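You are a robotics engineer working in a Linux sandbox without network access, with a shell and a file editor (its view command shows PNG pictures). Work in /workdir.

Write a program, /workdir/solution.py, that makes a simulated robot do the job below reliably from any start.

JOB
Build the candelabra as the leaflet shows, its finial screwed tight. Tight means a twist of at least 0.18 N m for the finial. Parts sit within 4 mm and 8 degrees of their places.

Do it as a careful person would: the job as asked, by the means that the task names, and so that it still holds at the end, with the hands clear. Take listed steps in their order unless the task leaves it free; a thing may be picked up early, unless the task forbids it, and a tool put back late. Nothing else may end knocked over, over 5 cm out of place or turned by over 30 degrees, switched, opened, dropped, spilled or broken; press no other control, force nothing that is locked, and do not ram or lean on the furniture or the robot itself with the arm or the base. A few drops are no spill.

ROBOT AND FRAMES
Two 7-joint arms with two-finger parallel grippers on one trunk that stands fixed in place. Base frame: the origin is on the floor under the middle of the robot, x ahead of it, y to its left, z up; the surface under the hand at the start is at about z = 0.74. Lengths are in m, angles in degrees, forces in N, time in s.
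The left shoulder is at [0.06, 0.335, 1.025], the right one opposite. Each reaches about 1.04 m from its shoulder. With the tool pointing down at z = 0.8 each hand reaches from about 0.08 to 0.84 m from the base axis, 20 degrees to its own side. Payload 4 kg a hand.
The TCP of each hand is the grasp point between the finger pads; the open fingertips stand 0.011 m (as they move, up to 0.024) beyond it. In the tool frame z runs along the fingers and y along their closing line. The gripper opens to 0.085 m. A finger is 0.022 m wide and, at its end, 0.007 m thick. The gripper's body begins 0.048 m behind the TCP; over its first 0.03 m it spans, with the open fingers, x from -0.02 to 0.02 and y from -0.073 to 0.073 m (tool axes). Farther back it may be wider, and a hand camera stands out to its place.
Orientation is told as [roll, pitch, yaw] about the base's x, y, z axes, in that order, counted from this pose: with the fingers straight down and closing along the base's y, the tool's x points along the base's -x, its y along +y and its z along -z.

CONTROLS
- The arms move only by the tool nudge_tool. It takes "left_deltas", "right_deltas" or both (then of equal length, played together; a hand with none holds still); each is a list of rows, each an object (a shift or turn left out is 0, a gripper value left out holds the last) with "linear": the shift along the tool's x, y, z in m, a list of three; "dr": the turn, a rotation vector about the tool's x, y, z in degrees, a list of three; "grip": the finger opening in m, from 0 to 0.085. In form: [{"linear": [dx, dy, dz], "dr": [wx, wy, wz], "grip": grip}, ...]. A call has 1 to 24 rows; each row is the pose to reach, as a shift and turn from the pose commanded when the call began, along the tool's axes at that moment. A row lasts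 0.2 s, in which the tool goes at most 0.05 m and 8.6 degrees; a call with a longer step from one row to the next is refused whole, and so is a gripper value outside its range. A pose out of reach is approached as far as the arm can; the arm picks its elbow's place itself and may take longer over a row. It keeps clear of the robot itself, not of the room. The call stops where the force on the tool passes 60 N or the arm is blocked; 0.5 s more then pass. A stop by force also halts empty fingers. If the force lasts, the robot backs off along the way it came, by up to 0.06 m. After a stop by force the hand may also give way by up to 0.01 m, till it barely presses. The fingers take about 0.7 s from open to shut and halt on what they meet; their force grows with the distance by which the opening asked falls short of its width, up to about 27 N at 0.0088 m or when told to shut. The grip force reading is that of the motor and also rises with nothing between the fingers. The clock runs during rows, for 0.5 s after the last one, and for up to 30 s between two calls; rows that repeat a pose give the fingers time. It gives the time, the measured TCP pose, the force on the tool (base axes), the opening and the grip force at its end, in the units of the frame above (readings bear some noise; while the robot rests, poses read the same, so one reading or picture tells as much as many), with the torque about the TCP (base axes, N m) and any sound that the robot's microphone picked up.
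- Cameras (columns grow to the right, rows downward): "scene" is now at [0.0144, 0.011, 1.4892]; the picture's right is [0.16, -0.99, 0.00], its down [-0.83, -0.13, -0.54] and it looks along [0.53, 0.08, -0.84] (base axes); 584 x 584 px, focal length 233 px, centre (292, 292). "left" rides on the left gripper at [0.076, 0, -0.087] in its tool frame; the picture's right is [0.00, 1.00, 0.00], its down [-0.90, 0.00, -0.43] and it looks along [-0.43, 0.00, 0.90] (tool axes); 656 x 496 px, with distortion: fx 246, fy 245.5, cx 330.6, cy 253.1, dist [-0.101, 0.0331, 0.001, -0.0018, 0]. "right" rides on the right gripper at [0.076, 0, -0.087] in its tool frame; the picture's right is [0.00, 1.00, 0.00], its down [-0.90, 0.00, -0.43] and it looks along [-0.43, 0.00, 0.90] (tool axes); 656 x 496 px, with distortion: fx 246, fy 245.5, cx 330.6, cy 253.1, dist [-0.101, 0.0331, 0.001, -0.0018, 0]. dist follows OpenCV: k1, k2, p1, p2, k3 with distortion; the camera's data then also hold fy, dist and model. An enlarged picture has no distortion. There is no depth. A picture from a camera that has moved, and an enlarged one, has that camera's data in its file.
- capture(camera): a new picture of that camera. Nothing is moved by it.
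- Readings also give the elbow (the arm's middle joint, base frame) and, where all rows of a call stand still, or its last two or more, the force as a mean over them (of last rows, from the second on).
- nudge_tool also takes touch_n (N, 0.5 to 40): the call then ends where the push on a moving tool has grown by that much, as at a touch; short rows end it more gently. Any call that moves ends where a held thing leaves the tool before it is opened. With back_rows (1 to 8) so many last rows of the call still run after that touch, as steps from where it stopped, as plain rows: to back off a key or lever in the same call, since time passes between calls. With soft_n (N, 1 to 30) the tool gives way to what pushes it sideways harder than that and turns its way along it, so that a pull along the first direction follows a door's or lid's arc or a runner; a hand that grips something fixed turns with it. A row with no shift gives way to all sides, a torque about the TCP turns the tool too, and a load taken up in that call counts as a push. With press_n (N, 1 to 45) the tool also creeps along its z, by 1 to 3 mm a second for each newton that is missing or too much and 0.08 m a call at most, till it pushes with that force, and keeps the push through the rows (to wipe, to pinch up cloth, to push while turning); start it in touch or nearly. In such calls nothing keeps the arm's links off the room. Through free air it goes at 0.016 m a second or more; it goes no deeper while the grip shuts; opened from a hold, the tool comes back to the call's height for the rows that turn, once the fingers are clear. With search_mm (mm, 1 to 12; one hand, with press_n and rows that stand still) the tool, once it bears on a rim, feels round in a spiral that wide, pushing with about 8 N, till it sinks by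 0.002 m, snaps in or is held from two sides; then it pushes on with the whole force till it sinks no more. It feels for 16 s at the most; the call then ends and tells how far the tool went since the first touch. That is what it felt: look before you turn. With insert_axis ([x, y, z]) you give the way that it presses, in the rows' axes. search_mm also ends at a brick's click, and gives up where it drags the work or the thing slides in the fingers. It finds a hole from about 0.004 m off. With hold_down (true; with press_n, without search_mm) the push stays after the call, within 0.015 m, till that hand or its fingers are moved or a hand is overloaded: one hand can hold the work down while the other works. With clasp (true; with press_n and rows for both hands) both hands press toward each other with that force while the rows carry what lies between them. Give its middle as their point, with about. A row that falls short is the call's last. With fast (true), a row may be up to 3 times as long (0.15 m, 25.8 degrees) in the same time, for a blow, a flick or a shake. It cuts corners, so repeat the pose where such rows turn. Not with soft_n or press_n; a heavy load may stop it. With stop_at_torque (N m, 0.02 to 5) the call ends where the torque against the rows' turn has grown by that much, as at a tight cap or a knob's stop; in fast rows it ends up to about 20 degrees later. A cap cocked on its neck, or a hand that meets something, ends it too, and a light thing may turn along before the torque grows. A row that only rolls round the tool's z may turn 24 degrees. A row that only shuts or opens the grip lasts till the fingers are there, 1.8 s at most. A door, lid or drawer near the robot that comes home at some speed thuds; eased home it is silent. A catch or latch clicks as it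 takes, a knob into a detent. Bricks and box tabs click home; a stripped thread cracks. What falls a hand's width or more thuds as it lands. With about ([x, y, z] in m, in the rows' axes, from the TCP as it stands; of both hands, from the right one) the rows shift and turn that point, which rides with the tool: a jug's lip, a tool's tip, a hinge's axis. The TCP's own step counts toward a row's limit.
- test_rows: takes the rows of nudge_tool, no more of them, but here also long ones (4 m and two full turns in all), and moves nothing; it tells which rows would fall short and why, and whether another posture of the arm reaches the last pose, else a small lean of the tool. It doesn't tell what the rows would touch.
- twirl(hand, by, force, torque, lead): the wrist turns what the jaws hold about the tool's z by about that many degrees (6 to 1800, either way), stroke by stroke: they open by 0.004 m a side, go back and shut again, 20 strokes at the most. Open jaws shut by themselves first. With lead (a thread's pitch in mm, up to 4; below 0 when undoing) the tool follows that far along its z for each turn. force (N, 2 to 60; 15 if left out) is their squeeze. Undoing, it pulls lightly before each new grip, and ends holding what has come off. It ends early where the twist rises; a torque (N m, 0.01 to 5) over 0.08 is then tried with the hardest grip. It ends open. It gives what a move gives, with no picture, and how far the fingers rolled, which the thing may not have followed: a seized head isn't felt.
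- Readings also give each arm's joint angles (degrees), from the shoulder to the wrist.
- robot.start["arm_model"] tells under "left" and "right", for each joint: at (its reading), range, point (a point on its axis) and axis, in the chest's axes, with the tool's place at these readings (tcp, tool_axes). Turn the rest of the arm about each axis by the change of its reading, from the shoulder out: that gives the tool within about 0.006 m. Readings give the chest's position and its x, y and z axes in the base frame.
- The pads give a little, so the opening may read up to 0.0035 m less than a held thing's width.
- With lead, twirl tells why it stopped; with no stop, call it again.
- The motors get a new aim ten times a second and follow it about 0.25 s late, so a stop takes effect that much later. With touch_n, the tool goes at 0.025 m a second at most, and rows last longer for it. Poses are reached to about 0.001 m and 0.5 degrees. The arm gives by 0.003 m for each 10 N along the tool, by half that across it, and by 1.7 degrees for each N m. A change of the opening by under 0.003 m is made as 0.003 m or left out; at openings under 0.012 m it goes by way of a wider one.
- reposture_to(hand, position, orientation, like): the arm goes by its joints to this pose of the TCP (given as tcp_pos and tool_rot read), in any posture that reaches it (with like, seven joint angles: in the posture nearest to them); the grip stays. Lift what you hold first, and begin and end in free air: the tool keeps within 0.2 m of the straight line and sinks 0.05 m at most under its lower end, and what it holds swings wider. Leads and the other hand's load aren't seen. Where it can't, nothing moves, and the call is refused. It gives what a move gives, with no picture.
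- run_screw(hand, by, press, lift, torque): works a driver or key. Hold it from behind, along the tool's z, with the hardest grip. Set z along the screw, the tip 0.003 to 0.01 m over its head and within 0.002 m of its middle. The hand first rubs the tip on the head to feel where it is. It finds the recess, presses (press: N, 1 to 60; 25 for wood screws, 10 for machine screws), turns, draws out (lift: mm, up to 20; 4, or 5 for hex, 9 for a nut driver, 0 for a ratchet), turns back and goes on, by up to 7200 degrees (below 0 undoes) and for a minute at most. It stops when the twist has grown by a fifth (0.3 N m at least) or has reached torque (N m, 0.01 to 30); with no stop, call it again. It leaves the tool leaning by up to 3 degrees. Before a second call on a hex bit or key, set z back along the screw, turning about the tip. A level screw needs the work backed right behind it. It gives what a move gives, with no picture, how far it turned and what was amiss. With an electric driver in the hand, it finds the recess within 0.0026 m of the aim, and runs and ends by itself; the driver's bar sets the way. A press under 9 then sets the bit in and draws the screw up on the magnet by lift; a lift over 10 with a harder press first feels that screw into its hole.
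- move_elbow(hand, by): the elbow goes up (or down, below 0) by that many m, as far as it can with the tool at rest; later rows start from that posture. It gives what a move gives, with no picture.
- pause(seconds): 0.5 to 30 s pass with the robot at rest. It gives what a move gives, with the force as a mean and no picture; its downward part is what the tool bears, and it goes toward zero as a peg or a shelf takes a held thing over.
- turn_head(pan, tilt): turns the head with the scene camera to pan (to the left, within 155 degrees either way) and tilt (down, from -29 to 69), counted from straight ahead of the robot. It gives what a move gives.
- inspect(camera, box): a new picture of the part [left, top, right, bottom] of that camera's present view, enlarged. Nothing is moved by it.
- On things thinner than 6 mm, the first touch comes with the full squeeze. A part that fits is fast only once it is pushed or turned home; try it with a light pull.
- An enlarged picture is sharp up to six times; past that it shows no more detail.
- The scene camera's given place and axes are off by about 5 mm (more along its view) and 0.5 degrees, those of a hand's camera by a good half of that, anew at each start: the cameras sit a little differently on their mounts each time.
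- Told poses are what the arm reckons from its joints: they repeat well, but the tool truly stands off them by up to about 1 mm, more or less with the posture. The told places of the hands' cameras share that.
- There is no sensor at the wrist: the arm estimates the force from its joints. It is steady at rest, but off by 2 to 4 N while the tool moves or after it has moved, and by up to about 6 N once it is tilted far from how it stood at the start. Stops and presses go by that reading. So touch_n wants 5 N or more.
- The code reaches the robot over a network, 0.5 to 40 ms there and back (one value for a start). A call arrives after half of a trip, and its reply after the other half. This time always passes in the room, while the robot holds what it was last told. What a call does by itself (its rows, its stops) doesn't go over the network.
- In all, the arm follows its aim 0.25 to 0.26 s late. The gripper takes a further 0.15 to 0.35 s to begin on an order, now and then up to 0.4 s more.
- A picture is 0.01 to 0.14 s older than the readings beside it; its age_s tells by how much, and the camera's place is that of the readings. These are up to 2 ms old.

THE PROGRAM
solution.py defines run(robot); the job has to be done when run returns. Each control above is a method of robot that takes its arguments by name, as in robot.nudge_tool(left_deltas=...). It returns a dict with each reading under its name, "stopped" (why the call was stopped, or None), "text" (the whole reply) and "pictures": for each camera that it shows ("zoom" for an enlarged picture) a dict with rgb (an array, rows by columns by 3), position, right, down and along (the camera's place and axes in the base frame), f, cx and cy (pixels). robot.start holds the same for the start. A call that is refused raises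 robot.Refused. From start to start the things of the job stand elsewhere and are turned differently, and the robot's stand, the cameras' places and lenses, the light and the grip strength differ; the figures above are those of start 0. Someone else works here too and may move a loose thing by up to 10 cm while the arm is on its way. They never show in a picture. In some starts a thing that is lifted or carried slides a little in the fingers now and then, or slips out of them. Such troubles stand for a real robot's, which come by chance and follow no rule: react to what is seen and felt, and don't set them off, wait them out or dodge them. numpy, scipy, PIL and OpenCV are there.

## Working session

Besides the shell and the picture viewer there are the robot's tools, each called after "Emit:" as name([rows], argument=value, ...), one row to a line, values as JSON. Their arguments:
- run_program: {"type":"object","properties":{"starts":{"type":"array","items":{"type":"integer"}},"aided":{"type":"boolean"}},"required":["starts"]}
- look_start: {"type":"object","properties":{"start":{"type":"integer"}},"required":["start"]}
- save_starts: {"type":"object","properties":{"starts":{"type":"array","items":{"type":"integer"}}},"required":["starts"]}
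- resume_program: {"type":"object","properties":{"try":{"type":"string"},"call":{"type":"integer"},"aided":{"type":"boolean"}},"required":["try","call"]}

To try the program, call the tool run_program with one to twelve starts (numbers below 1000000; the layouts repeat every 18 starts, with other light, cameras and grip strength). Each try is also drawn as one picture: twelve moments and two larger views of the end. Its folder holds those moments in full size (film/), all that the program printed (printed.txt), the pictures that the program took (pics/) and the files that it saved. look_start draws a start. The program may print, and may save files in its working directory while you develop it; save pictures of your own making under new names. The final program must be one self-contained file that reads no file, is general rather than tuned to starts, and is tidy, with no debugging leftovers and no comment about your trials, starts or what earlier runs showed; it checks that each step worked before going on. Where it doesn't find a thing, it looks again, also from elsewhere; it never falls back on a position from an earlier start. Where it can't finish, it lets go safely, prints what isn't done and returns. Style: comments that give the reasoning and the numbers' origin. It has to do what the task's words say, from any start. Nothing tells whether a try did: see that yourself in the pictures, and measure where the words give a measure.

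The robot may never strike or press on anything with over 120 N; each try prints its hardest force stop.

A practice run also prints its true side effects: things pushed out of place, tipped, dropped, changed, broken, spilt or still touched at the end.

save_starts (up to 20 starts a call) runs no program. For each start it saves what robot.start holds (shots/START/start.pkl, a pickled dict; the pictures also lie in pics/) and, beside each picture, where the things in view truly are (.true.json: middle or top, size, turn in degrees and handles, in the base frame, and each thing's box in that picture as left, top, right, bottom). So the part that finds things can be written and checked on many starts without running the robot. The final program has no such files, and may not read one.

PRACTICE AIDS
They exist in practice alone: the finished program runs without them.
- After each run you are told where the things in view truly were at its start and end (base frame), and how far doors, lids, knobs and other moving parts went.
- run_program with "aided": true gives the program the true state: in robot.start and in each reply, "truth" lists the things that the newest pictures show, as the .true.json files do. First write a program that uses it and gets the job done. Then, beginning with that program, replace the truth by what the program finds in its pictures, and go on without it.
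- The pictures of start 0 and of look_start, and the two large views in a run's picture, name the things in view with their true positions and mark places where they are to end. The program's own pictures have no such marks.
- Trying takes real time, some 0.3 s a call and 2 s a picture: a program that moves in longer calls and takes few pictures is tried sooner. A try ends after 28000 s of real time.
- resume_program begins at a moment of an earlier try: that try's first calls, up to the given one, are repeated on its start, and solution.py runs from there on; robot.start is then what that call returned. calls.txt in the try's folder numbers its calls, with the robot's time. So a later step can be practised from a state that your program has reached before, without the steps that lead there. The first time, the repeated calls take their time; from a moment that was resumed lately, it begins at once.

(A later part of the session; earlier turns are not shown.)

```bash
cd /workdir/dev/src; cat 60_plan.py
```

```text
# ---------------------------------------------------------------- the things and their places

class Thing:
    def __init__(self, shape, T):
        self.shape, self.T = shape, T
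        self.setbacks = 0      # how often it has failed to go in since it was taken
        self.examined = False  # whether a hand's camera has had a close look at it

    @property
    def middle(self):
        return apply(self.T, self.shape.centre)

    @property
    def cloud(self):
        return apply(self.T, self.shape.cloud)

    @property
    def skin(self):
        return apply(self.T, self.shape.skin)

    @property
    def tilt(self):
        return angle(self.T[:3, 2], Z)


class Place:
    """Where a part belongs: at a fixed pose on the part of another place."""

    def __init__(self, shape, base, offset, entry):
        self.shape, self.base, self.offset = shape, base, offset
        self.entry = entry * MM  # how far above its seat the part first meets what it goes on or into
        self.part = None
        self.cover = None        # the place right on top of this one

    @property
    def T(self):
        return self.base.part.T @ self.offset


def places_of_the_leaflet():
    """All places in the leaflet's order; the heights follow from the parts' sizes."""
    foot = Place(FOOT, None, None, 0)
    ball, hub, finial = (Place(shape, foot, pose(Z * height * MM), 148 - height)
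                         for shape, height in ((BALL, 60), (HUB, 110), (FINIAL, 136)))
    arms = [Place(ARM, hub, turn(Z, 90 * k) @ pose(np.array([20.6, 0, 5.6]) * MM), 20.4) for k in range(4)]
    dishes = [Place(DISH, arm, pose(np.array([91, 0, 35.8]) * MM), 24.2) for arm in arms]
    candles = [Place(CANDLE, arm, pose(np.array([91, 0, 40]) * MM), 20) for arm in arms]
    for lower, upper in zip([foot, ball, hub, *arms, *dishes], [ball, hub, finial, *dishes, *candles]):
        lower.cover = upper
    return [foot, ball, hub, finial, *arms, *dishes, *candles]


# ---------------------------------------------------------------- grips

class Grip:
    """A way to hold a shape. `tool` is the tool's pose in the shape's frame.

    The pads close along y on a point that lies `depth` beyond the TCP. The tool points along z,
    leaning about y by `pitch`; above 0 that puts the camera over the part.
    """

    def __init__(self, point, y, pitch, depth, width, cost, fine=True, z=-Z):
        z = rot(y, pitch) @ z
        self.tool = pose(np.array(point) * MM - depth * MM * z, np.c_[np.cross(y, z), y, z])
        self.width, self.cost = width * MM, cost
        self.fine = fine  # good enough to build the part in with


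def on_axis(tool):
    """Whether a tool (in a round part's frame) can twirl it: within 3 degrees and 2 mm of its axis."""
    return angle(tool[:3, 2], -Z) < 3 and np.hypot(*tool[:2, 3]) < 2 * MM


def present_grip(hand):
    """The grip that a hand has on what it holds, after any sliding."""
    grip = copy.copy(hand.grip)
    grip.tool = inverse(hand.hold)
    grip.fine = on_axis(grip.tool) if hand.held.shape is FINIAL else grip.fine
    return grip


def grips_of(thing):
    """The grips worth trying on a thing as it lies, the deeper and straighter ones cheaper."""
    shape, standing = thing.shape, thing.tilt < 35
    level = heading(np.cross(thing.T[2, :3], Z))  # the closing line that is level on a lying part
    around = np.arange(15, 375, 30 if shape is BALL else 15) if standing else (level, level + 180)
    pitches = (0, 30, 45, -30) if standing else (45, -45, 33, -33, 57, -57, 90, -90, 120, -120)

    def round_grips(point, width, depths, azimuths=around, cost=0.0, fine=True):
        return [Grip(point, along(a), p, d, width, cost + 0.3 * k + 0.1 * (p < 0), fine)
                for a in azimuths for p in pitches for k, d in enumerate(depths)]

    if shape is FOOT:
        return round_grips((0, 0, 120), 8, (8,))
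    if shape is BALL:
        return round_grips((0, 0, 25), 49, (6, 12))
    if shape is HUB:
        return round_grips((0, 0, 15), 60, (7, 13, 18))
    if shape is DISH:
        return round_grips((0, 0, 14), 59, (9, 14, 18))
    if shape is CANDLE:
        return round_grips((0, 0, 85), 20, (6,) if standing else (17, 23))
    if shape is FINIAL:
        grips = round_grips((0, 0, 35), 26, (8,) if standing else (14, 20.5))
        for grip in grips:
            grip.fine = on_axis(grip.tool)
        # Held from end to end, it can only be laid down elsewhere.
        return grips + [Grip((0, 0, 30), y, lean, depth, 60, 2, False, along(level - 90)) for y in (Z, -Z)
                        for lean in (0, 20, -20, 35, -35) for depth in (8, 13) if not standing]
    # An arm is built in by the top of its arch, with the peg toward the camera, which then sees the
    # socket. Lying, it is taken by its cup, which has to be closed on in the arm's plane.
    sides = (0, 180, 15, 165, -15, 195)
    cup = round_grips((91, 0, 50), 26.8, (17, 20), around if standing else sides, 1, False)
    arch = [Grip((23, 0, 45), y, p, d, 9.6, 0.3 * k, y is Y) for y in (Y, -Y)
            for p in (0, 20, -20, 35, -35) for k, d in enumerate((8, 15))]
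    if standing:
        return arch + cup
    # Where its cup is hemmed in, it can still be drawn out by its bar, which runs at these slopes.
    down = -np.sign(thing.T[2, 1]) * Y
    return cup + [Grip((x, 0, z), rot(Y, slope + half) @ Z, p, d, 10, 3, False, down)
                  for x, z, slope in ((45.6, 24.3, 60), (58.5, 10.5, 30), (74.4, 8.3, -15), (23, 45, 0))
                  for half in (0, 180) for p in (0, 25, -25, 45, -45) for d in (17, 21)]


# ---------------------------------------------------------------- planning a pick and a placing

class Plan:
    """A hand takes a thing with a grip and sets it at a goal: a place, or a spot on the table."""

    def __init__(self, hand, thing, grip, rise, goal, place):
        self.hand, self.thing, self.grip, self.rise, self.goal, self.place = hand, thing, grip, rise, goal, place
        self.put = goal @ grip.tool
        self.opening = self.release = None  # how wide the fingers stand before the pick and after the placing

    @property
    def pick(self):
        return self.thing.T @ self.grip.tool

    def lift(self, pick):
        """The way out from the pick: clear of any hole the part stands in, then back along the tool."""
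        up = shifted(pick, self.rise)
        return [up, up if self.thing.shape is FOOT else backed(up, 0.04)]

    def over(self, put):
        """Where the part waits above its goal, off to the side so that the camera sees the goal."""
        if self.place is None:
            return shifted(put, 0.035 * Z)
        above, aside = shifted(put, Z * (self.place.entry + 0.022)), -unit(put[:3, 0] * (1, 1, 0))
        camera, part = apply(above, CAMERA), apply(above @ inverse(self.grip.tool), self.thing.shape.centre)
        # The foot lies far below, so a part that is 17 degrees in radius in the picture can hide all of it.
        hidden = self.place.base.shape is FOOT and angle(part - camera, self.place.base.part.T[:3, 3] - 0.04 * aside - camera) < 12
        return next((T for d in (0.1,) * int(hidden) + (0.04, 0.02)
                     if np.isfinite(self.hand.strain(T := shifted(above, d * aside)))), above)


class Room:
    """All that a hand and its load must keep clear of."""

    def __init__(self, things):
        self.points = np.concatenate([t.cloud for t in things])
        self.tall = self.points[self.points[:, 2] > TABLE + 0.1]
        self.tree = cKDTree(self.points)

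    def distance(self, points):
        """How near some points come to the things, up to 35 mm."""
        return self.tree.query(points, distance_upper_bound=0.035)[0].min(initial=0.035)

    def rise(self, thing):
        """The shift that takes a thing 7 mm clear of whatever it stands in, on or against."""
        up, heights = thing.T[:3, 2] if thing.tilt < 12 else Z, np.arange(0.008, 0.1, 0.004)
        return up * next((h for h in heights if self.distance(thing.cloud + up * h) > 7 * MM), heights[-1])

    def clearance(self, hand, T, opening, load=None):
        """The least distance of hand, forearm and load (points in the tool frame) from the things and the table."""
        boxes = hand_boxes(opening)
        least = min(headroom(boxes, T) + 2 * MM, gap(boxes, T, self.points))
        if load is not None:
            load = apply(T, load)
            least = min(least, self.distance(load) - 4 * MM, load[:, 2].min() - TABLE + 0.005)
        # The forearm is 0.05 m in radius; as much again at the elbow, whose place the robot picks.
        _, elbow, wrist, _ = hand.links(T[:3, 3], T[:3, 2])
        share = np.clip((self.tall - wrist) @ (elbow - wrist) / hand.FORE ** 2, 0, 1)
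        distance = np.linalg.norm(self.tall - wrist - share[:, None] * (elbow - wrist), axis=1)
        return (distance - 0.055 - 0.05 * share).min(initial=least)

    def along(self, hand, path, opening, load=None, enough=0.0):
        """The least clearance along a path; the search ends at the first that isn't enough."""
        least = 1
        for T in [path[0]] + steps(path, 0.015, 8):
            least = min(least, self.clearance(hand, T, opening, load))
            if least < enough:
                break
        return least

    def sidestep(self, hand, T, opening, load):
        """The nearest pose beside T from which the way up is free, if there is one."""
        least = min(0.012, self.clearance(hand, T, opening, load) - 2 * MM)
        for distance, bearing in [(0, 0), *itertools.product((0.04, 0.08, 0.12), range(0, 360, 45))]:
            S = shifted(T, distance * along(bearing))
            if (np.isfinite(hand.strain(S)) and self.along(hand, [S, shifted(S, 0.15 * Z)], opening, load, 0.018) > 0.018
                    and self.along(hand, [T, S], opening, load, least) > least):
                return S
        return T

    def routes(self, hand, A, B, opening, load=None):
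        """The free ways between two poses as rows: first the wide and low ones, last those round a corner.

        The arm follows 0.25 s late and cuts corners by about half a row, so narrow ways get short rows.
        """
        ends = [self.clearance(hand, T, opening, load) for T in (A, B)]
        for spare, widening, round_corners in ((0.025, 0.3, False), (0.012, 0.1, False), (0.012, 0, True)):
            out, back = (self.sidestep(hand, T, opening, load) if round_corners else T for T in (A, B))
            for height in np.arange(min(A[2, 3], B[2, 3]), TABLE + 0.46, 0.035):
                path = [A, *hand.route(out, back, height), B]
                if all(self.clearance(hand, T, opening, load)
                       > min(spare, *(end - 2 * MM + widening * apart(T, E)[0] for end, E in zip(ends, (A, B))))
                       for T in steps(path, 0.02, 10)):
                    yield steps(path, 1.8 * spare, 8)


def plans(hands, thing, goals, others, troubles=0):
    """The workable plans for a thing, the best first. Goals are (pose, place or None, cost).

    After troubles the grips' costs are shuffled a little, so that what failed isn't simply repeated.
    """
    shape, room = thing.shape, Room(others)
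    holders = [hand for hand in hands if hand.held is thing]
    grips = [present_grip(hand) for hand in holders] or grips_of(thing)
    grips = [g for g in grips if goals and (g.fine or goals[0][1] is None)]
    if not grips:
        return
    hands, rise = holders or hands, room.rise(thing)
    tools = np.array([g.tool for g in grips])
    picks, puts = thing.T @ tools, np.array([g[0] for g in goals]) @ tools[:, None]
    heights = np.array([0.035 if place is None else place.entry + 0.03 for _, place, _ in goals])
    random, costs = np.random.default_rng(troubles), []
    for hand in hands:
        # Turning and travelling cost time, and the hand that is at work already is the nearer one.
        rolls = hand.roll(picks)
        first = (hand.strain_about(picks) + [g.cost for g in grips] + min(troubles, 4) * 0.4 * random.random(len(grips))
                 + abs(rolls - hand.roll(hand.tool)) / 900 + np.linalg.norm(thing.middle - hand.tool[:3, 3]) / 2)
        first = np.zeros(1) if holders else first
        costs.append(first[:, None] + hand.strain_about(puts, heights) + [g[2] for g in goals]
                     + abs(hand.roll(puts) - rolls[:, None]) / 900)
    costs = np.array(costs)
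    checked = {}

    def freedom(plan, at, T, way, load):
        """The best opening for the fingers at a pose, and the clearance on the ways in and out."""
        key = (plan.hand.side, T is plan.goal, *np.round(at[:3].ravel(), 3))
        if key not in checked:
            width, own = plan.grip.width, apply(T, shape.cloud)
            best = (-1, 0)
            if gap(hand_boxes(width + 3 * MM), at, own) > 0:
                for spare in (0.018, 0.009):
                    opening = min(width + spare, FULL)
                    free = room.along(plan.hand, [at, backed(at, HOVER)], opening)
                    free = min(free, *(3 * MM + gap(hand_boxes(opening), backed(at, d), own) for d in (0, 0.015, 0.03)))
                    best = max(best, (free, opening), key=lambda b: min(b[0], 7 * MM))
                    if best[0] > 7 * MM or best[0] < -0.01:
                        break
            if best[0] > 0:
                best = min(best[0], room.along(plan.hand, [at, *way], width),
                           room.clearance(plan.hand, way[-1], width, load)), best[1]
            checked[key] = best
        return checked[key]

    waiting = []
    for index in np.argsort(costs, axis=None)[:np.isfinite(costs).sum()]:
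        while waiting and waiting[0][0] <= costs.flat[index]:
            yield heapq.heappop(waiting)[2]
        h, g, k = np.unravel_index(index, costs.shape)
        plan = Plan(hands[h], thing, grips[g], rise, *goals[k][:2])
        load = apply(inverse(plan.grip.tool), shape.cloud)
        at_pick, plan.opening = (1, None) if holders else freedom(plan, plan.pick, thing.T, plan.lift(plan.pick), load)
        if at_pick < 2.5 * MM:
            continue
        at_goal, plan.release = freedom(plan, plan.put, plan.goal, [shifted(plan.put, Z * heights[k]), plan.over(plan.put)], load)
        if at_goal >= 2.5 * MM:
            plan.cost = costs.flat[index] + sum(max(0, 1 - free / (7 * MM)) for free in (at_pick, at_goal))
            heapq.heappush(waiting, (plan.cost, index, plan))
    while waiting:
        yield heapq.heappop(waiting)[2]
```

```bash
cd /workdir/dev/src; cat 70_bench.py
```

```text
# ---------------------------------------------------------------- knowing where things are

KIT = {LEAFLET: 1, RACK: 1, BLOCK: 1, FOOT: 1, CANDLE: 4, HUB: 1, DISH: 4, ARM: 4, FINIAL: 1, BALL: 1}
FURNITURE = (LEAFLET, RACK, BLOCK)


def skins(things):
    return np.concatenate([t.skin for t in things if t.shape not in (BALL, LEAFLET)] + [np.zeros((0, 3))])


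def cube(middle, half):
    return middle + half * np.array(list(itertools.product((-1, 1), repeat=3)))


class Bench:
    """The two hands, and what is known of the table and the things on it."""

    def __init__(self, robot):
        self.robot = robot
        readings = dict(robot.start)
        self.hands = [Hand(robot, readings, side) for side in ("left", "right")]
        self.places = places_of_the_leaflet()
        self.things = []
        self.table = None              # its outline
        self.lens = robot.capture(camera="scene")["pictures"]["scene"]
        self.head = None               # the last view of the head camera
        self.gone = []                 # things that a close look didn't find where they seemed to be
        self.head_error = np.zeros(3)  # what has to be added to a place seen by the head camera

    @property
    def foot(self):
        return self.places[0].part

    @property
    def built(self):
        return [p.part for p in self.places if p.part]

    @property
    def holder(self):
        return next((hand for hand in self.hands if hand.held), None)

    def nearer_hand(self, point):
        """The nearer of the free hands."""
        return min(self.hands, key=lambda hand: (hand is self.holder, np.linalg.norm(point - hand.shoulder)))

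    def loose(self, shape=None):
        return [t for t in self.things if t not in self.built and t.shape not in FURNITURE and shape in (None, t.shape)]

    def others(self, thing):
        return [t for t in self.things if t is not thing]

    def near(self, thing, distance):
        return [t for t in self.others(thing) if all(t is not hand.held for hand in self.hands)
                and np.linalg.norm(t.middle - thing.middle) < distance + t.shape.radius]

    def missing(self, known=None):
        shapes = [t.shape for t in (self.things if known is None else known)]
        return [shape for shape, count in KIT.items() for _ in range(count - shapes.count(shape))]

    # -------- travelling

    def make_room(self, hand):
        """Only one hand is over the table at a time."""
        for other in self.hands:
            if other is not hand and apart(other.tool, other.park)[0] > 0.02:
                self.travel(other, other.park)

    def travel(self, hand, goal, grip=None):
        """Bring a hand, and what it holds, to a pose."""
        if goal is not hand.park:
            self.make_room(hand)
        distance, degrees = apart(hand.tool, goal)
        if distance < 2 * MM and degrees < 1 and grip is None:
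            return
        load = apply(hand.hold, hand.held.shape.cloud) if hand.held else None
        if self.things:
            routes = Room(self.others(hand.held)).routes(hand, hand.tool, goal, max(hand.opening, grip or 0), load)
            path = next(filter(hand.can_follow, itertools.islice(routes, 8)), None)
        else:
            path = steps(hand.route(hand.tool, goal, hand.park[2, 3]), 0.045, 8)
        if path is None:
            raise Trouble(f"no free way for the {hand.side} hand")
        hand.move(path, grip=grip)

    def viewpoint(self, hand, point, distance, roll=None, slant=(0.2, 0)):
        """A free pose, fingers down, with the camera about that far above a point.

        `slant` moves the camera along the tool's x and y, as a share of the distance.
        """
        room = Room(self.others(hand.held))
        roll = np.clip(hand.roll(hand.tool), -100, 100) if roll is None else roll
        for more in (0, 0.05, 0.1, 0.15, 0.2):
            position = point + (distance + more + CAMERA[2]) * Z
            axes = hand.compose(hand.within_reach(position, -Z), -Z, roll)[:3, :2]
            T = hand.compose(hand.within_reach(position + axes @ (distance * np.array(slant) - CAMERA[:2]), -Z), -Z, roll)
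            if room.clearance(hand, T, FULL) > 0.025:
                break
        return T

    # -------- finding things

    def search(self, view, shapes, known):
        """The things of these shapes that a view shows besides some known ones."""
        finder, things = Finder(view, self.table), []
        for thing in known:
            finder.strike(thing.shape, thing.T)
        for shape in dict.fromkeys(shapes):
            found = []
            for holder in (t for t in [*known, *things] if shape is CANDLE and t.shape is BLOCK):
                # Candles in their block hide each other, so its holes are tried, the nearest first.
                holes = apply(holder.T, np.array([(x, 0, 6) for x in (-87, -29, 29, 87)]) * MM)
                for hole in sorted(holes, key=lambda p: np.linalg.norm(p - view.T[:3, 3])):
                    T, quality = fit_pose(CANDLE, [view], pose(hole), spread(2, 0.5))
                    if finder.merit(CANDLE, T, quality) > CANDLE.least and len(found) < shapes.count(CANDLE):
                        found.append((T, finder.merit(CANDLE, T, quality)))
                        finder.strike(CANDLE, T)
            found += finder.find(shape, shapes.count(shape) - len(found), self.table)
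            things += [Thing(shape, T) for T, _ in found]
            log("found", shape.name, [(np.round(apply(T, shape.centre), 3).tolist(), round(m, 2)) for T, m in found])
        return things

    def head_view(self):
        """The whole table, pieced together from enlarged pictures of the head camera."""
        for hand in self.hands:
            self.travel(hand, hand.park)
        self.hands[0].call("turn_head", pan=3, tilt=56)
        tiles = [self.robot.inspect(camera="scene", box=[u, v, u + 150, v + 150])["pictures"]["zoom"]
                 for v in (150, 285) for u in (82, 217, 352)]
        view = self.head = View(mosaic(tiles), np.eye(4))
        view.T = shifted(view.T, self.head_error)
        if self.table is None:
            self.table = Finder(view).table_outline()
        keep(view, [], "head")
        return view

    def renew(self, old, new):
        """Put things that were found anew in the place of the old ones. Returns those that are no longer seen."""
        unseen = []
        for thing in old:
            same = [t for t in new if t.shape is thing.shape and np.linalg.norm(t.middle - thing.middle) < 0.015]
            if not same:
                unseen.append(thing)
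            elif apart(same[0].T, thing.T)[1] < 15:
                same[0].T = thing.T  # it may have been measured from near by
        self.things = [t for t in self.things if t not in old] + new
        return unseen

    def find_fixtures(self, view):
        """Find the furniture in the head's view, and the foot if it has moved. What is built goes along with it."""
        furniture = self.search(view, FURNITURE, [])
        self.renew([t for t in self.things if t.shape in (new.shape for new in furniture)], furniture)
        if self.foot and not self.stands_still(view):
            for foot in self.search(view, [FOOT], furniture):
                move = pose((foot.middle - self.foot.middle) * (1, 1, 0))
                for thing in self.built:
                    thing.T = move @ thing.T

    def find_parts(self, view, askew=()):
        """Find the parts that lie on the table in the head's view. Returns those that are no longer seen."""
        old = [t for t in self.loose() if t not in askew and all(t is not hand.held for hand in self.hands)]
        known = [t for t in self.things if t not in old]
        return self.renew(old, self.search(view, self.missing(known), known + self.gone))

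    def survey(self):
        view = self.head_view()
        self.find_fixtures(view)
        self.find_parts(view)

    def sweep(self, first=()):
        """Look for what is missing from above with the hands' cameras: at some points, then all over the table."""
        for x, y in [*(p[:2] for p in first), *itertools.product((0.38, 0.62), (0.39, 0.13, -0.13, -0.39))]:
            if not self.missing():
                break
            hand, point = self.hands[int(y < 0)], np.array([x, y, TABLE])
            self.travel(hand, self.viewpoint(hand, point, 0.42), FULL)
            view = hand.look(cube(point, (0.19, 0.19, 0.02)))
            keep(view, [], "sweep")
            self.things += self.search(view, self.missing(), self.things)

    def stands_still(self, view):
        others = skins([t for t in self.built if t is not self.foot])
        T, quality = fit_pose(FOOT, [view], self.foot.T, spread((3, 3, 0.3), 0.1), others=others)
        log("  foot still?", np.round((T - self.foot.T)[:3, 3] * 1e3, 1), round(quality, 2))
        return quality > 0.4 and apart(T, self.foot.T)[0] < 5 * MM

    def calibrate(self, hand):
        """Learn how a hand's camera really sits, from the foot seen with the wrist turned four ways."""
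        for _ in range(3):
            views, seen = [], []
            for roll, slant in ((-125, (0.3, 0.35)), (-45, (-0.1, -0.3)), (35, (0, 0.3)), (125, (0.3, -0.35))):
                self.travel(hand, self.viewpoint(hand, self.foot.T[:3, 3], 0.28, roll * hand.sign, slant), FULL)
                views.append(hand.look(np.r_[cube(self.foot.T[:3, 3], (0.09, 0.09, 0)), self.foot.cloud]))
                seen.append(Finder(views[-1]).refine(FOOT, self.foot.T)[0][:3, 3])
            guess, others = np.mean(seen, axis=0), skins(self.near(self.foot, 0.1))

            def correction(x):
                return nudged(np.eye(4), x, np.eye(4))

            def place(x):
                return [inverse(v.told @ correction(x)) @ pose(np.r_[guess[:2], TABLE] + x[6:]) for v in views]

            x, quality = fit(FOOT, views, place, np.r_[spread(4, 0.4), 0.01, 0.01, 0.0004], None,
                             [apply(inverse(v.T), others) for v in views], (9, 6, 4, 2.5, 1.5, 1, 0.6, 0.6))
            for v, T in zip(views, place(x)): keep(v, [(FOOT, v.T @ T)], "cal")
            log("calibrate", hand.side, np.round(x[:3] * 1e3, 1), np.round(np.degrees(x[3:6]), 2), np.round(guess + x[6:], 4), round(quality, 2))
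            if quality > 0.45:
                hand.correction = correction(x)
                return np.r_[guess[:2] + x[6:8], TABLE]
            self.survey()
        raise Trouble("the foot can't be made out with the hand's camera")

    def locate(self, finder, thing, guess):
        """Fit a loose thing anew near a guess; returns the merit of the fit, its quality and the pose."""
        shape, view, others = thing.shape, finder.view, skins(self.near(thing, 0.1))
        T = finder.refine(shape, guess)[0]
        T, quality = fit_pose(shape, [view], T, shape.unrest, others=others, tries=6, enough=shape.good)
        if shape is not ARM:
            T, quality = finder.tumble(shape, T, quality)
        if quality < shape.good or shape is ARM:  # it may rest on something, up to the rack's 26 mm nearer
            sight = unit(view.T[:3, 3] - apply(T, shape.centre))
            freer = max((fit_pose(shape, [view], shifted(T, sight * nearer), spread(4, 8), others=others, tries=3, enough=0.7)
                         for nearer in np.arange(0, 0.031, 0.006)), key=lambda f: f[1])
            cloud = apply(freer[0], shape.cloud)
            rests = cloud[:, 2].min() < TABLE + 6 * MM or Room(self.others(thing)).distance(cloud) < 7 * MM
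            if rests and freer[1] > quality + 0.05:  # a freer fit always finds a little more
                T, quality = freer
        merit = finder.merit(shape, T, quality)
        log("  locate", shape.name, np.round((apply(T, shape.centre) - thing.middle) * 1e3, 1), "at", np.round(apply(T, shape.centre), 4), "tilt", round(angle(T[:3, 2], Z), 1), "q", round(quality, 2), "merit", round(merit, 2))
        return merit, quality, T

    def close_look(self, hand, thing):
        """Look at a loose thing and its neighbours from where the hand is."""
        view = hand.look(np.r_[cube(thing.middle, (0.09, 0.09, 0)), thing.cloud])
        finder, shape = Finder(view, self.table), thing.shape
        neighbours = self.near(thing, 0.07)
        for other in neighbours:
            share = view.shows(apply(finder.seen_from, other.cloud)).mean()
            if other not in self.built and share > (0.4 if other.shape in FURNITURE else 0.9):
                T, quality = fit_pose(other.shape, [view], other.T, other.shape.unrest, others=skins(self.near(other, 0.1)))
                if quality > other.shape.good and apart(T, other.T)[0] < 0.01:
                    other.T = T
        merit, quality, T = self.locate(finder, thing, thing.T)
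        # Its edges may leave no doubt. Glass has no colour of its own, but chance doesn't draw its many facets.
        clear = quality > shape.good if shape is BALL else quality > 0.75 and merit > 0.5 * shape.least
        if not clear and merit < 2 * shape.least:  # it may lie otherwise than it seemed from afar
            for other in neighbours:
                finder.strike(other.shape, other.T)
            square = cv2.convexHull(cube(thing.middle, 0.04 + shape.radius)[:, :2].astype(np.float32))
            fits = [self.locate(finder, thing, guess) for guess, _ in finder.copy().find(shape, 1, square)]
            merit, _, T = max([(merit, quality, T)] + fits, key=lambda f: f[0])
        keep(view, [(shape, T)] + [(t.shape, t.T) for t in neighbours], "look_" + shape.name)
        if not clear and merit < shape.least:
            self.gone.append(Thing(shape, thing.T))
            raise Trouble(f"the {shape.name} isn't where it was")
        thing.T, thing.examined = T, True

    def side_view(self, hand):
        """What a hand holds, in an enlarged picture of the head camera."""
        lens, seen = self.lens, apply(inverse(self.head.T), hand.held.middle)
        middle = np.clip(lens["f"] * seen[:2] / seen[2] + (lens["cx"], lens["cy"]), 50, lens["rgb"].shape[0] - 50).astype(int)
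        picture = self.robot.inspect(camera="scene", box=[int(v) for v in (*(middle - 48), *(middle + 48))])["pictures"]["zoom"]
        view = View(picture, np.eye(4), hand.tool, hand_boxes(hand.opening))
        view.T = shifted(view.T, self.head_error)
        return view

    def in_hand(self, hand, view):
        """Measure how the held part sits in the fingers, where it may have slid; tells whether that worked."""
        shape, guess, frame = hand.held.shape, view.tool @ hand.hold, view.tool @ pose(Z * 0.01)
        # The hand's camera sees an arm edge-on, so the head's is asked too; x[6:] is that camera's own error.
        views = [view, self.side_view(hand)] if shape is ARM else [view]

        def place(x):
            return [pose(x[6:] * (v is not view)) @ inverse(v.T) @ nudged(guess, x, frame) for v in views]

        # It slides and swivels between the pads; out of their plane it can hardly turn.
        sigma = np.r_[spread((2, 0.8, 3), (0.7, 4, 0.1 if hand.grip.fine else 1.5)), np.array([2.5, 2.5, 8]) * MM]
        x, quality = fit_often(shape, views, place, sigma, None, 24, 0.9 * shape.good)
        if quality < 0.7 * shape.good:  # it may have slid far
            wide = fit_often(shape, views, place, sigma * (2, 1, 2, 1, 4, 1, 1, 1, 1), None, 40, 0.9 * shape.good)
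            x, quality = wide if wide[1] > quality + 0.1 else (x, quality)
        T = nudged(guess, x, frame)
        change = apart(hand.hold, inverse(view.tool) @ T)
        log("  in hand", shape.name, np.round((inverse(view.tool) @ T - hand.hold)[:3, 3] * 1e3, 1), round(change[1], 1), "q", round(quality, 2), np.round(x[6:] * 1e3, 1))
        if shape is ARM: keep_pair(views, guess, T, hand)
        if quality < 0.5 * shape.good:
            keep(view, [(shape, T)], "lost_" + shape.name)
            return False
        hand.hold, hand.held.T = inverse(view.tool) @ T, T
        return True
```

```bash
cd /workdir/dev/src; sed -n 1,320p 80_job.py
```

```text
# ---------------------------------------------------------------- the job

QUARTER = sorted(range(-40, 41, 10), key=abs)  # turns that cover the hub's quarter-turn symmetry


class Job(Bench):

    def __init__(self, robot):
        super().__init__(robot)
        self.ready = False  # whether the things are found and the cameras calibrated
        self.tight = False  # whether the finial has been screwed down
        self.turns = 0      # how far it has been twirled since it was put on the rod
        self.troubles = 0   # how many there have been since the last part went in
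        self.used = []      # the spots where parts have been set down

    # -------- choosing what to do

    def reach(self, point):
        """The level distance of a point from the nearer shoulder."""
        return min(np.hypot(*(point[:2] - hand.shoulder[:2])) for hand in self.hands)

    def hub_turn(self):
        """The hub's heading at which the arms will be in easy reach and over nothing else."""
        around = cKDTree(Room([t for t in self.things if t.shape not in (FOOT, BALL, HUB, FINIAL, RACK)]).points[:, :2])

        def cost(yaw):
            cups = self.foot.T[:3, 3] + 0.112 * np.array([along(yaw + 90 * k) for k in range(4)])
            return max(0, max(map(self.reach, cups)) - 0.6) + 0.5 * max(0, 0.08 - around.query(cups[:, :2])[0].min())

        return min(range(0, 90, 5), key=cost)

    def seats(self, thing):
        """The goals at which a part can be built in: each free place, at each turn that suits it."""
        goals = []
        for place in (p for p in self.places if p.shape is thing.shape and not p.part):
            T = pose(place.T[:3, 3], rot(Z, self.hub_turn())) if thing.shape is HUB else place.T
            spins = {ARM: (0,), HUB: range(0, 360, 90)}.get(thing.shape, ROUND)
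            # Far candles first: later the arm would have to reach over the near ones.
            nearness = 3 * (1 - self.reach(T[:3, 3])) * (thing.shape is CANDLE)
            goals += [(T @ turn(Z, spin), place, nearness) for spin in spins]
        return goals

    def free_room(self, thing):
        """A function that tells how far a point (x, y) is from other things and from the table's edge."""
        tree = cKDTree(Room(self.others(thing)).points[:, :2])
        return lambda xy: min(tree.query(xy)[0], cv2.pointPolygonTest(self.table, tuple(xy), True))

    def spots(self, thing, standing):
        """Goals on free stretches of the table that are in easy reach: upright, or lying as it does now."""
        shape, room, rated = thing.shape, self.free_room(thing), []
        size = 0.02 if shape is CANDLE and standing else shape.radius
        for xy in itertools.product(np.arange(0.25, 0.72, 0.03), np.arange(-0.45, 0.46, 0.03)):
            if (free := room(xy)) > 0.02 + min(size, 0.035):
                reach = [np.hypot(*(xy - hand.shoulder[:2])) for hand in self.hands]
                under_the_arms = np.hypot(*(xy - self.foot.middle[:2])) < 0.16 + size
                # A spot that was used before may be the reason why the part has to be moved again.
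                again = sum(np.hypot(*(xy - other)) < 0.1 for other in self.used)
                rated.append((8 * max(0.06 + size - free, 0) + 3 * max(abs(min(reach) - 0.5) - 0.1, 0) + under_the_arms
                              + 0.5 * again + np.hypot(*(xy - thing.middle[:2])), max(reach) < 0.68, xy))
        chosen = []
        for cost, shared, xy in sorted(rated):  # closer together where a part can pass from hand to hand
            if all(np.hypot(*np.subtract(xy, other)) > (0.04 if shared else 0.08) for _, other in chosen):
                chosen.append((cost, xy))
        up, around = shape.upright if standing else thing.T[2, :3], Room(self.others(thing))
        goals = [(resting(shape, up, yaw, xy), None, cost) for cost, xy in chosen for yaw in ROUND]
        return [goal for goal in goals if around.distance(apply(goal[0], shape.cloud[::4])) > 0.018]

    def twirl_strain(self, hand, axis):
        """How awkward it is for a hand to hold the finial straight over the start of the thread."""
        return hand.strain_about(hand.compose(np.r_[axis[:2], TABLE + 0.186], -Z, 0))

    def stands(self, foot, behind=None):
        """Goals for the foot at which the finial can be twirled and to which the straight way is free.

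        If a part is `behind` the foot, they are 5 cm farther from it.
        """
        room, goals = self.free_room(foot), []
        for bearing in ROUND:
            for distance in np.arange(0.01, 0.2, 0.01):
                T = shifted(foot.T, distance * along(bearing))
                if room(T[:2, 3]) < 0.078:  # its radius is 0.07
                    break
                strain = min(self.twirl_strain(hand, T[:3, 3]) for hand in self.hands)
                if strain < 0.7 and (not behind or apart(T, behind.T)[0] > apart(foot.T, behind.T)[0] + 0.05):
                    goals.append((T, None, strain + 10 * distance))
        return goals

    def onward(self, thing, goals, finals):
        """Those goals on the table from which a part could go on to one of the final ones, with that cost added."""
        if not goals or not finals:
            return []
        poses, ends = (np.array([goal[0] for goal in some]) for some in (goals, finals))
        room, costs = Room(self.others(thing)), np.full(len(goals), np.inf)
        grips = [grip for grip in grips_of(Thing(thing.shape, poses[0])) if grip.fine or finals[0][1] is None]
        for hand, grip in itertools.product(self.hands, grips):
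            puts = ends @ grip.tool
            strains = hand.strain_about(puts)
            for k in np.argsort(strains)[:4]:
                if np.isfinite(strains[k]) and room.clearance(hand, puts[k], grip.width + 0.009) > 3 * MM:
                    costs = np.minimum(costs, hand.strain_about(poses @ grip.tool) + strains[k] + grip.cost)
                    break
        return [(T, None, cost + more) for (T, _, cost), more in zip(goals, costs) if np.isfinite(more)]

    def first_plan(self, thing, goals):
        """The best plan that the robot itself thinks it can follow."""
        room = Room(self.others(thing))
        for plan in itertools.islice(plans(self.hands, thing, goals, self.others(thing), self.troubles), 30):
            hand, lift = plan.hand, plan.lift(plan.pick)
            if hand.held is thing:
                there, start = [], hand.tool
            elif there := next(Room(self.things).routes(hand, hand.tool, hand.hover(plan.pick), plan.opening), None):
                there, start = [*there, plan.pick, lift[0]], lift[1]
            else:
                log("  no way there", hand.side)
                continue
            load = apply(inverse(plan.grip.tool), thing.shape.cloud)
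            carry = next(room.routes(hand, start, plan.over(plan.put), plan.grip.width, load), None)
            if carry:
                self.make_room(hand)
                if hand.can_follow([*there, start, *carry, plan.put, hand.hover(plan.put)]):
                    return plan
            if not carry: log("  no carry", hand.side)
        return None

    def plan_in(self, thing):
        return self.first_plan(thing, self.stands(thing) if thing.shape is FOOT else self.seats(thing))

    def plan_aside(self, thing):
        """Stand a part up on a free spot, or else lay it where it can be stood up."""
        return self.first_plan(thing, self.spots(thing, True)) or self.first_plan(thing, self.spots(thing, False))

    def plan_any(self, thing):
        """Build a part in; else stand it where that can be done; else lay it where it can be stood up."""
        if plan := self.plan_in(thing):
            return plan
        upright = self.spots(thing, True)
        plan = self.first_plan(thing, self.onward(thing, upright, self.seats(thing)))
        if plan or thing.tilt < 35:
            return plan
        return self.first_plan(thing, upright) or self.first_plan(thing, self.onward(thing, self.spots(thing, False), upright))

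    def in_reach(self, thing, obstacles):
        """Whether a hand could take a thing, were there only the furniture and these obstacles."""
        furniture = [t for t in self.things if t.shape in FURNITURE]
        return any(plans(self.hands, thing, [(thing.T, None, 0)], furniture + obstacles))

    def overshadowed(self):
        """The loose parts that the candelabra will stand over or in front of by the time their turn comes."""
        whole = {}
        for place in self.places:
            T = place.part.T if place.part else whole[place.base].T @ place.offset
            whole[place] = place.part or Thing(place.shape, pose(T[:3, 3], rot(Z, self.hub_turn())) if place.shape is HUB else T)
        for thing in self.loose():
            earlier = list(itertools.takewhile(lambda t: t.shape is not thing.shape, whole.values()))
            if len(earlier) > len(self.built) and np.hypot(*(thing.middle - self.foot.middle)[:2]) < 0.35:
                # The hub's turn is sure only once the finial is on. A hand needs 75 mm to come straight down.
                overhung = len(self.built) >= 4 and any(
                    np.hypot(*(t.cloud - thing.middle)[:, :2].T).min() < 0.075 for t in earlier if t.shape is ARM)
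                if overhung or (not self.in_reach(thing, earlier) and self.in_reach(thing, [])):
                    yield thing

    def with_neighbours(self, parts, planner):
        """Some parts with their planner; then, in case they are hemmed in, their neighbours, to be set aside."""
        for part in parts:
            yield part, planner
        for part in parts:
            neighbours = [t for t in self.near(part, 0.07 + part.shape.radius) if t in self.loose()]
            for thing in sorted(neighbours, key=lambda t: np.linalg.norm(t.middle - part.middle)):
                yield thing, self.plan_aside

    def choices(self, shape):
        """The things that might be taken next toward a part of this shape, and how each is to be planned for."""
        if shape is FOOT:
            yield from self.with_neighbours([self.foot], self.plan_in)
            return
        # The parts nearest to the foot go first, before the candelabra spreads over them.
        parts = sorted(self.loose(shape), key=lambda t: np.linalg.norm(t.middle - self.foot.middle))
        for thing in self.overshadowed():
            yield from self.with_neighbours([thing], self.plan_aside)
            if len(self.built) == 1:
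                yield from self.with_neighbours([self.foot], lambda foot: self.first_plan(foot, self.stands(foot, thing)))
        yield from self.with_neighbours(parts, self.plan_any)

    # -------- taking and setting down

    def grasp(self, plan, planner):
        """Look at a thing from just above and close the fingers on it. Returns the plan that was followed."""
        thing, looked = plan.thing, False
        for _ in range(5):
            hand, hover = plan.hand, plan.hand.hover(plan.pick)
            log("plan", thing.shape.name, hand.side, "tilt", round(angle(plan.pick[:3, 2], -Z)), round(angle(plan.put[:3, 2], -Z)), "roll", round(hand.roll(plan.pick)), round(hand.roll(plan.put)), "open", round(plan.opening, 3), round(plan.release, 3), "cost", round(plan.cost, 2), "to", np.round(plan.goal[:3, 3], 3), bool(plan.place), "rise", round(plan.rise[2], 3))
            distance, degrees = apart(hand.tool, hover)
            if looked and distance < 0.035 and degrees < 32:
                break
            self.travel(hand, hover, plan.opening)
            before = thing.T
            self.close_look(hand, thing)
            distance, degrees = apart(before, thing.T)
            if not looked or distance > 2 * MM or degrees > 3:  # else the plan has been borne out
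                plan, looked = planner(thing), True
            if plan is None:
                raise Trouble(f"the {thing.shape.name} can't be taken as it lies")
        else:
            raise Trouble(f"no grip on the {thing.shape.name} bears a closer look")
        hand.move([hover, backed(plan.pick, 0.05)], 0.025, plan.opening)
        hand.move([plan.pick], 0.005, touch_n=8)
        hand.set_fingers(0)
        log("  gripped", hand.opening, posture_text(hand))
        if not hand.grips(plan.grip.width):
            hand.set_fingers(plan.opening)
            raise Trouble(f"the fingers didn't close on the {thing.shape.name}")
        return plan

    def take(self, plan):
        """Lift a thing that has been grasped, and bring it to its goal."""
        hand, plan.thing.setbacks = plan.hand, 0
        hand.held, hand.grip, hand.hold = plan.thing, plan.grip, inverse(plan.grip.tool)
        up, back = plan.lift(hand.tool)
        hand.move([up], 0.008)
        hand.move([back], 0.02)
        self.deliver(plan)

    def shift_foot(self, plan):
        """The foot is so heavy that the arm gives by 8 mm. It is raised just clear and set down in one move."""
        hand, by, up = plan.hand, (plan.goal - self.foot.T)[:3, 3] * (1, 1, 0), 0.014 * Z
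        path = [shifted(hand.tool, shift) for shift in (0, up, up + by, by)]
        try:
            hand.play(steps(path, max(4 * MM, (np.linalg.norm(by) + 0.03) / 20), 8))
        finally:
            self.foot.T = pose(np.r_[(hand.tool @ inverse(plan.grip.tool))[:2, 3], TABLE])
            self.let_go(hand, plan.release)
        self.measure(hand.look(self.foot.cloud), self.foot)

    def lower(self, hand, goal, entry):
        """Bring the held part down onto a goal until it touches, slowly at the mouth and at the seat."""
        put, up = goal @ inverse(hand.hold), goal[:3, 2] if entry else Z
        hand.move([shifted(put, up * (entry + 0.02)), shifted(put, up * (entry + 4 * MM))], 0.015)
        log("  above", np.round((hand.tool[:3, 3] - put[:3, 3]) * 1e3, 1))
        # The arm stops 0.25 s late and is 3.3 N/mm stiff: at 1 mm a row it adds 4 N to the 6 N of the touch.
        mouth = np.arange(entry + 2.5 * MM, max(entry - 5 * MM, 3 * MM), -1.5 * MM)
        shaft = np.arange(entry - 8 * MM, 4 * MM, -4 * MM)
        heights = np.r_[mouth, shaft, np.arange(3 * MM, -2.1 * MM, -1 * MM)]
        stopped = hand.play([shifted(put, up * h) for h in heights], touch_n=6)
        log("  lowered", np.round((hand.tool[:3, 3] - put[:3, 3]) * 1e3, 1), stopped and stopped[30:62], hand.readings[hand.side + "_wrist_force"], posture_text(hand))
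        self.check_hold(hand)

    @staticmethod
    def check_hold(hand):
        if not hand.grips(hand.grip.width):
            raise Trouble(f"the {hand.held.shape.name} has slipped in the fingers")

    @staticmethod
    def let_go(hand, opening):
        """Open the fingers and draw them back; the part stays where it was held."""
        hand.held = None
        hand.set_fingers(opening)
        hand.move([backed(hand.tool, 0.03), hand.hover(hand.tool)], 0.02)

    @staticmethod
    def nearest_turn(thing, goal):
        """A round part fits at any turn about its axis: keep the one it has."""
        if thing.shape is ARM:
            return goal
        return pose(goal[:3, 3], swing(thing.T[:3, 2], goal[:3, 2]) @ thing.T[:3, :3])

    def deliver(self, plan):
        """Carry the held part to its goal, and aim by one picture that shows them both."""
        hand, thing, place = plan.hand, plan.thing, plan.place
        self.travel(hand, plan.over(plan.put))
        target = place.base.part.cloud if place else apply(plan.goal, thing.shape.cloud)
        view = hand.look(np.r_[thing.cloud, target])
        seen = self.in_hand(hand, view)
        distance, degrees = apart(inverse(hand.hold), plan.grip.tool)
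        if distance > 5 * MM or degrees > 6 or (place and not present_grip(hand).fine):
            log("  SLID", round(distance * 1e3, 1), round(degrees, 1))
            return  # it has slid too far for this plan's clearances
        if place is None:
            keep(view, [(thing.shape, thing.T)], "down_" + thing.shape.name)
            self.set_down(plan, seen)
        elif seen:
            self.measure(view, place.base.part)
            self.insert(plan)
        else:
            thing.setbacks += 2

    def set_down(self, plan, seen):
        """If the part wasn't seen in the fingers, it may hang lower, and the table is felt for from higher up."""
        hand, thing = plan.hand, plan.thing
        goal = self.nearest_turn(thing, plan.goal)
        self.lower(hand, goal, 0 if seen else 0.02)
        if seen and (thing.T - goal)[2, 3] > 8 * MM:
            raise Trouble(f"something is in the way where the {thing.shape.name} was to be set down")
        self.let_go(hand, plan.release)
        self.used.append(thing.middle[:2])

    # -------- building in

    def measure(self, view, base, turns=None):
        """Fit a built part, and carry the rest of the candelabra along. A hub is tried at `turns`, if given."""
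        others = skins([t for t in self.built if t is not base] + [hand.held for hand in self.hands if hand.held])
        # Foot and hub stand level at known heights; an arm hangs in its socket with some play.
        sigma = spread((3, 3, 0.3), (0.4, 0.4, 2)) if base.shape is ARM else spread((3, 3, 0.01), (0.01, 0.01, 3 if turns else 0.01))
        T, quality = max((fit_pose(base.shape, [view], base.T @ turn(Z, degrees), sigma, others=others, tries=10, enough=0.5)
                          for degrees in turns or (0,)), key=lambda f: f[1])
        log("  base", base.shape.name, np.round((T - base.T)[:3, 3] * 1e3, 1), round(apart(T, base.T)[1], 1), "at", np.round(T[:3, 3], 4), "q", round(quality, 2))
        keep(view, [(base.shape, T)] + [(h.held.shape, h.held.T) for h in self.hands if h.held], "over_" + base.shape.name, others)
        if quality < 0.3:
            raise Trouble(f"the {base.shape.name} isn't where it was")
        if base.shape is ARM:
            move, riders = T @ inverse(base.T), [p.part for p in self.places[1:] if p.part and p.base.part is base]
        else:
            move, riders = pose((T - base.T)[:3, 3] * (1, 1, 0)), self.built
        for thing in riders:
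            thing.T = move @ thing.T
        base.T = T

    def measure_turn(self, views):
        """Find how the hub is turned: by its arms, which show that far better, or else by its sockets."""
```

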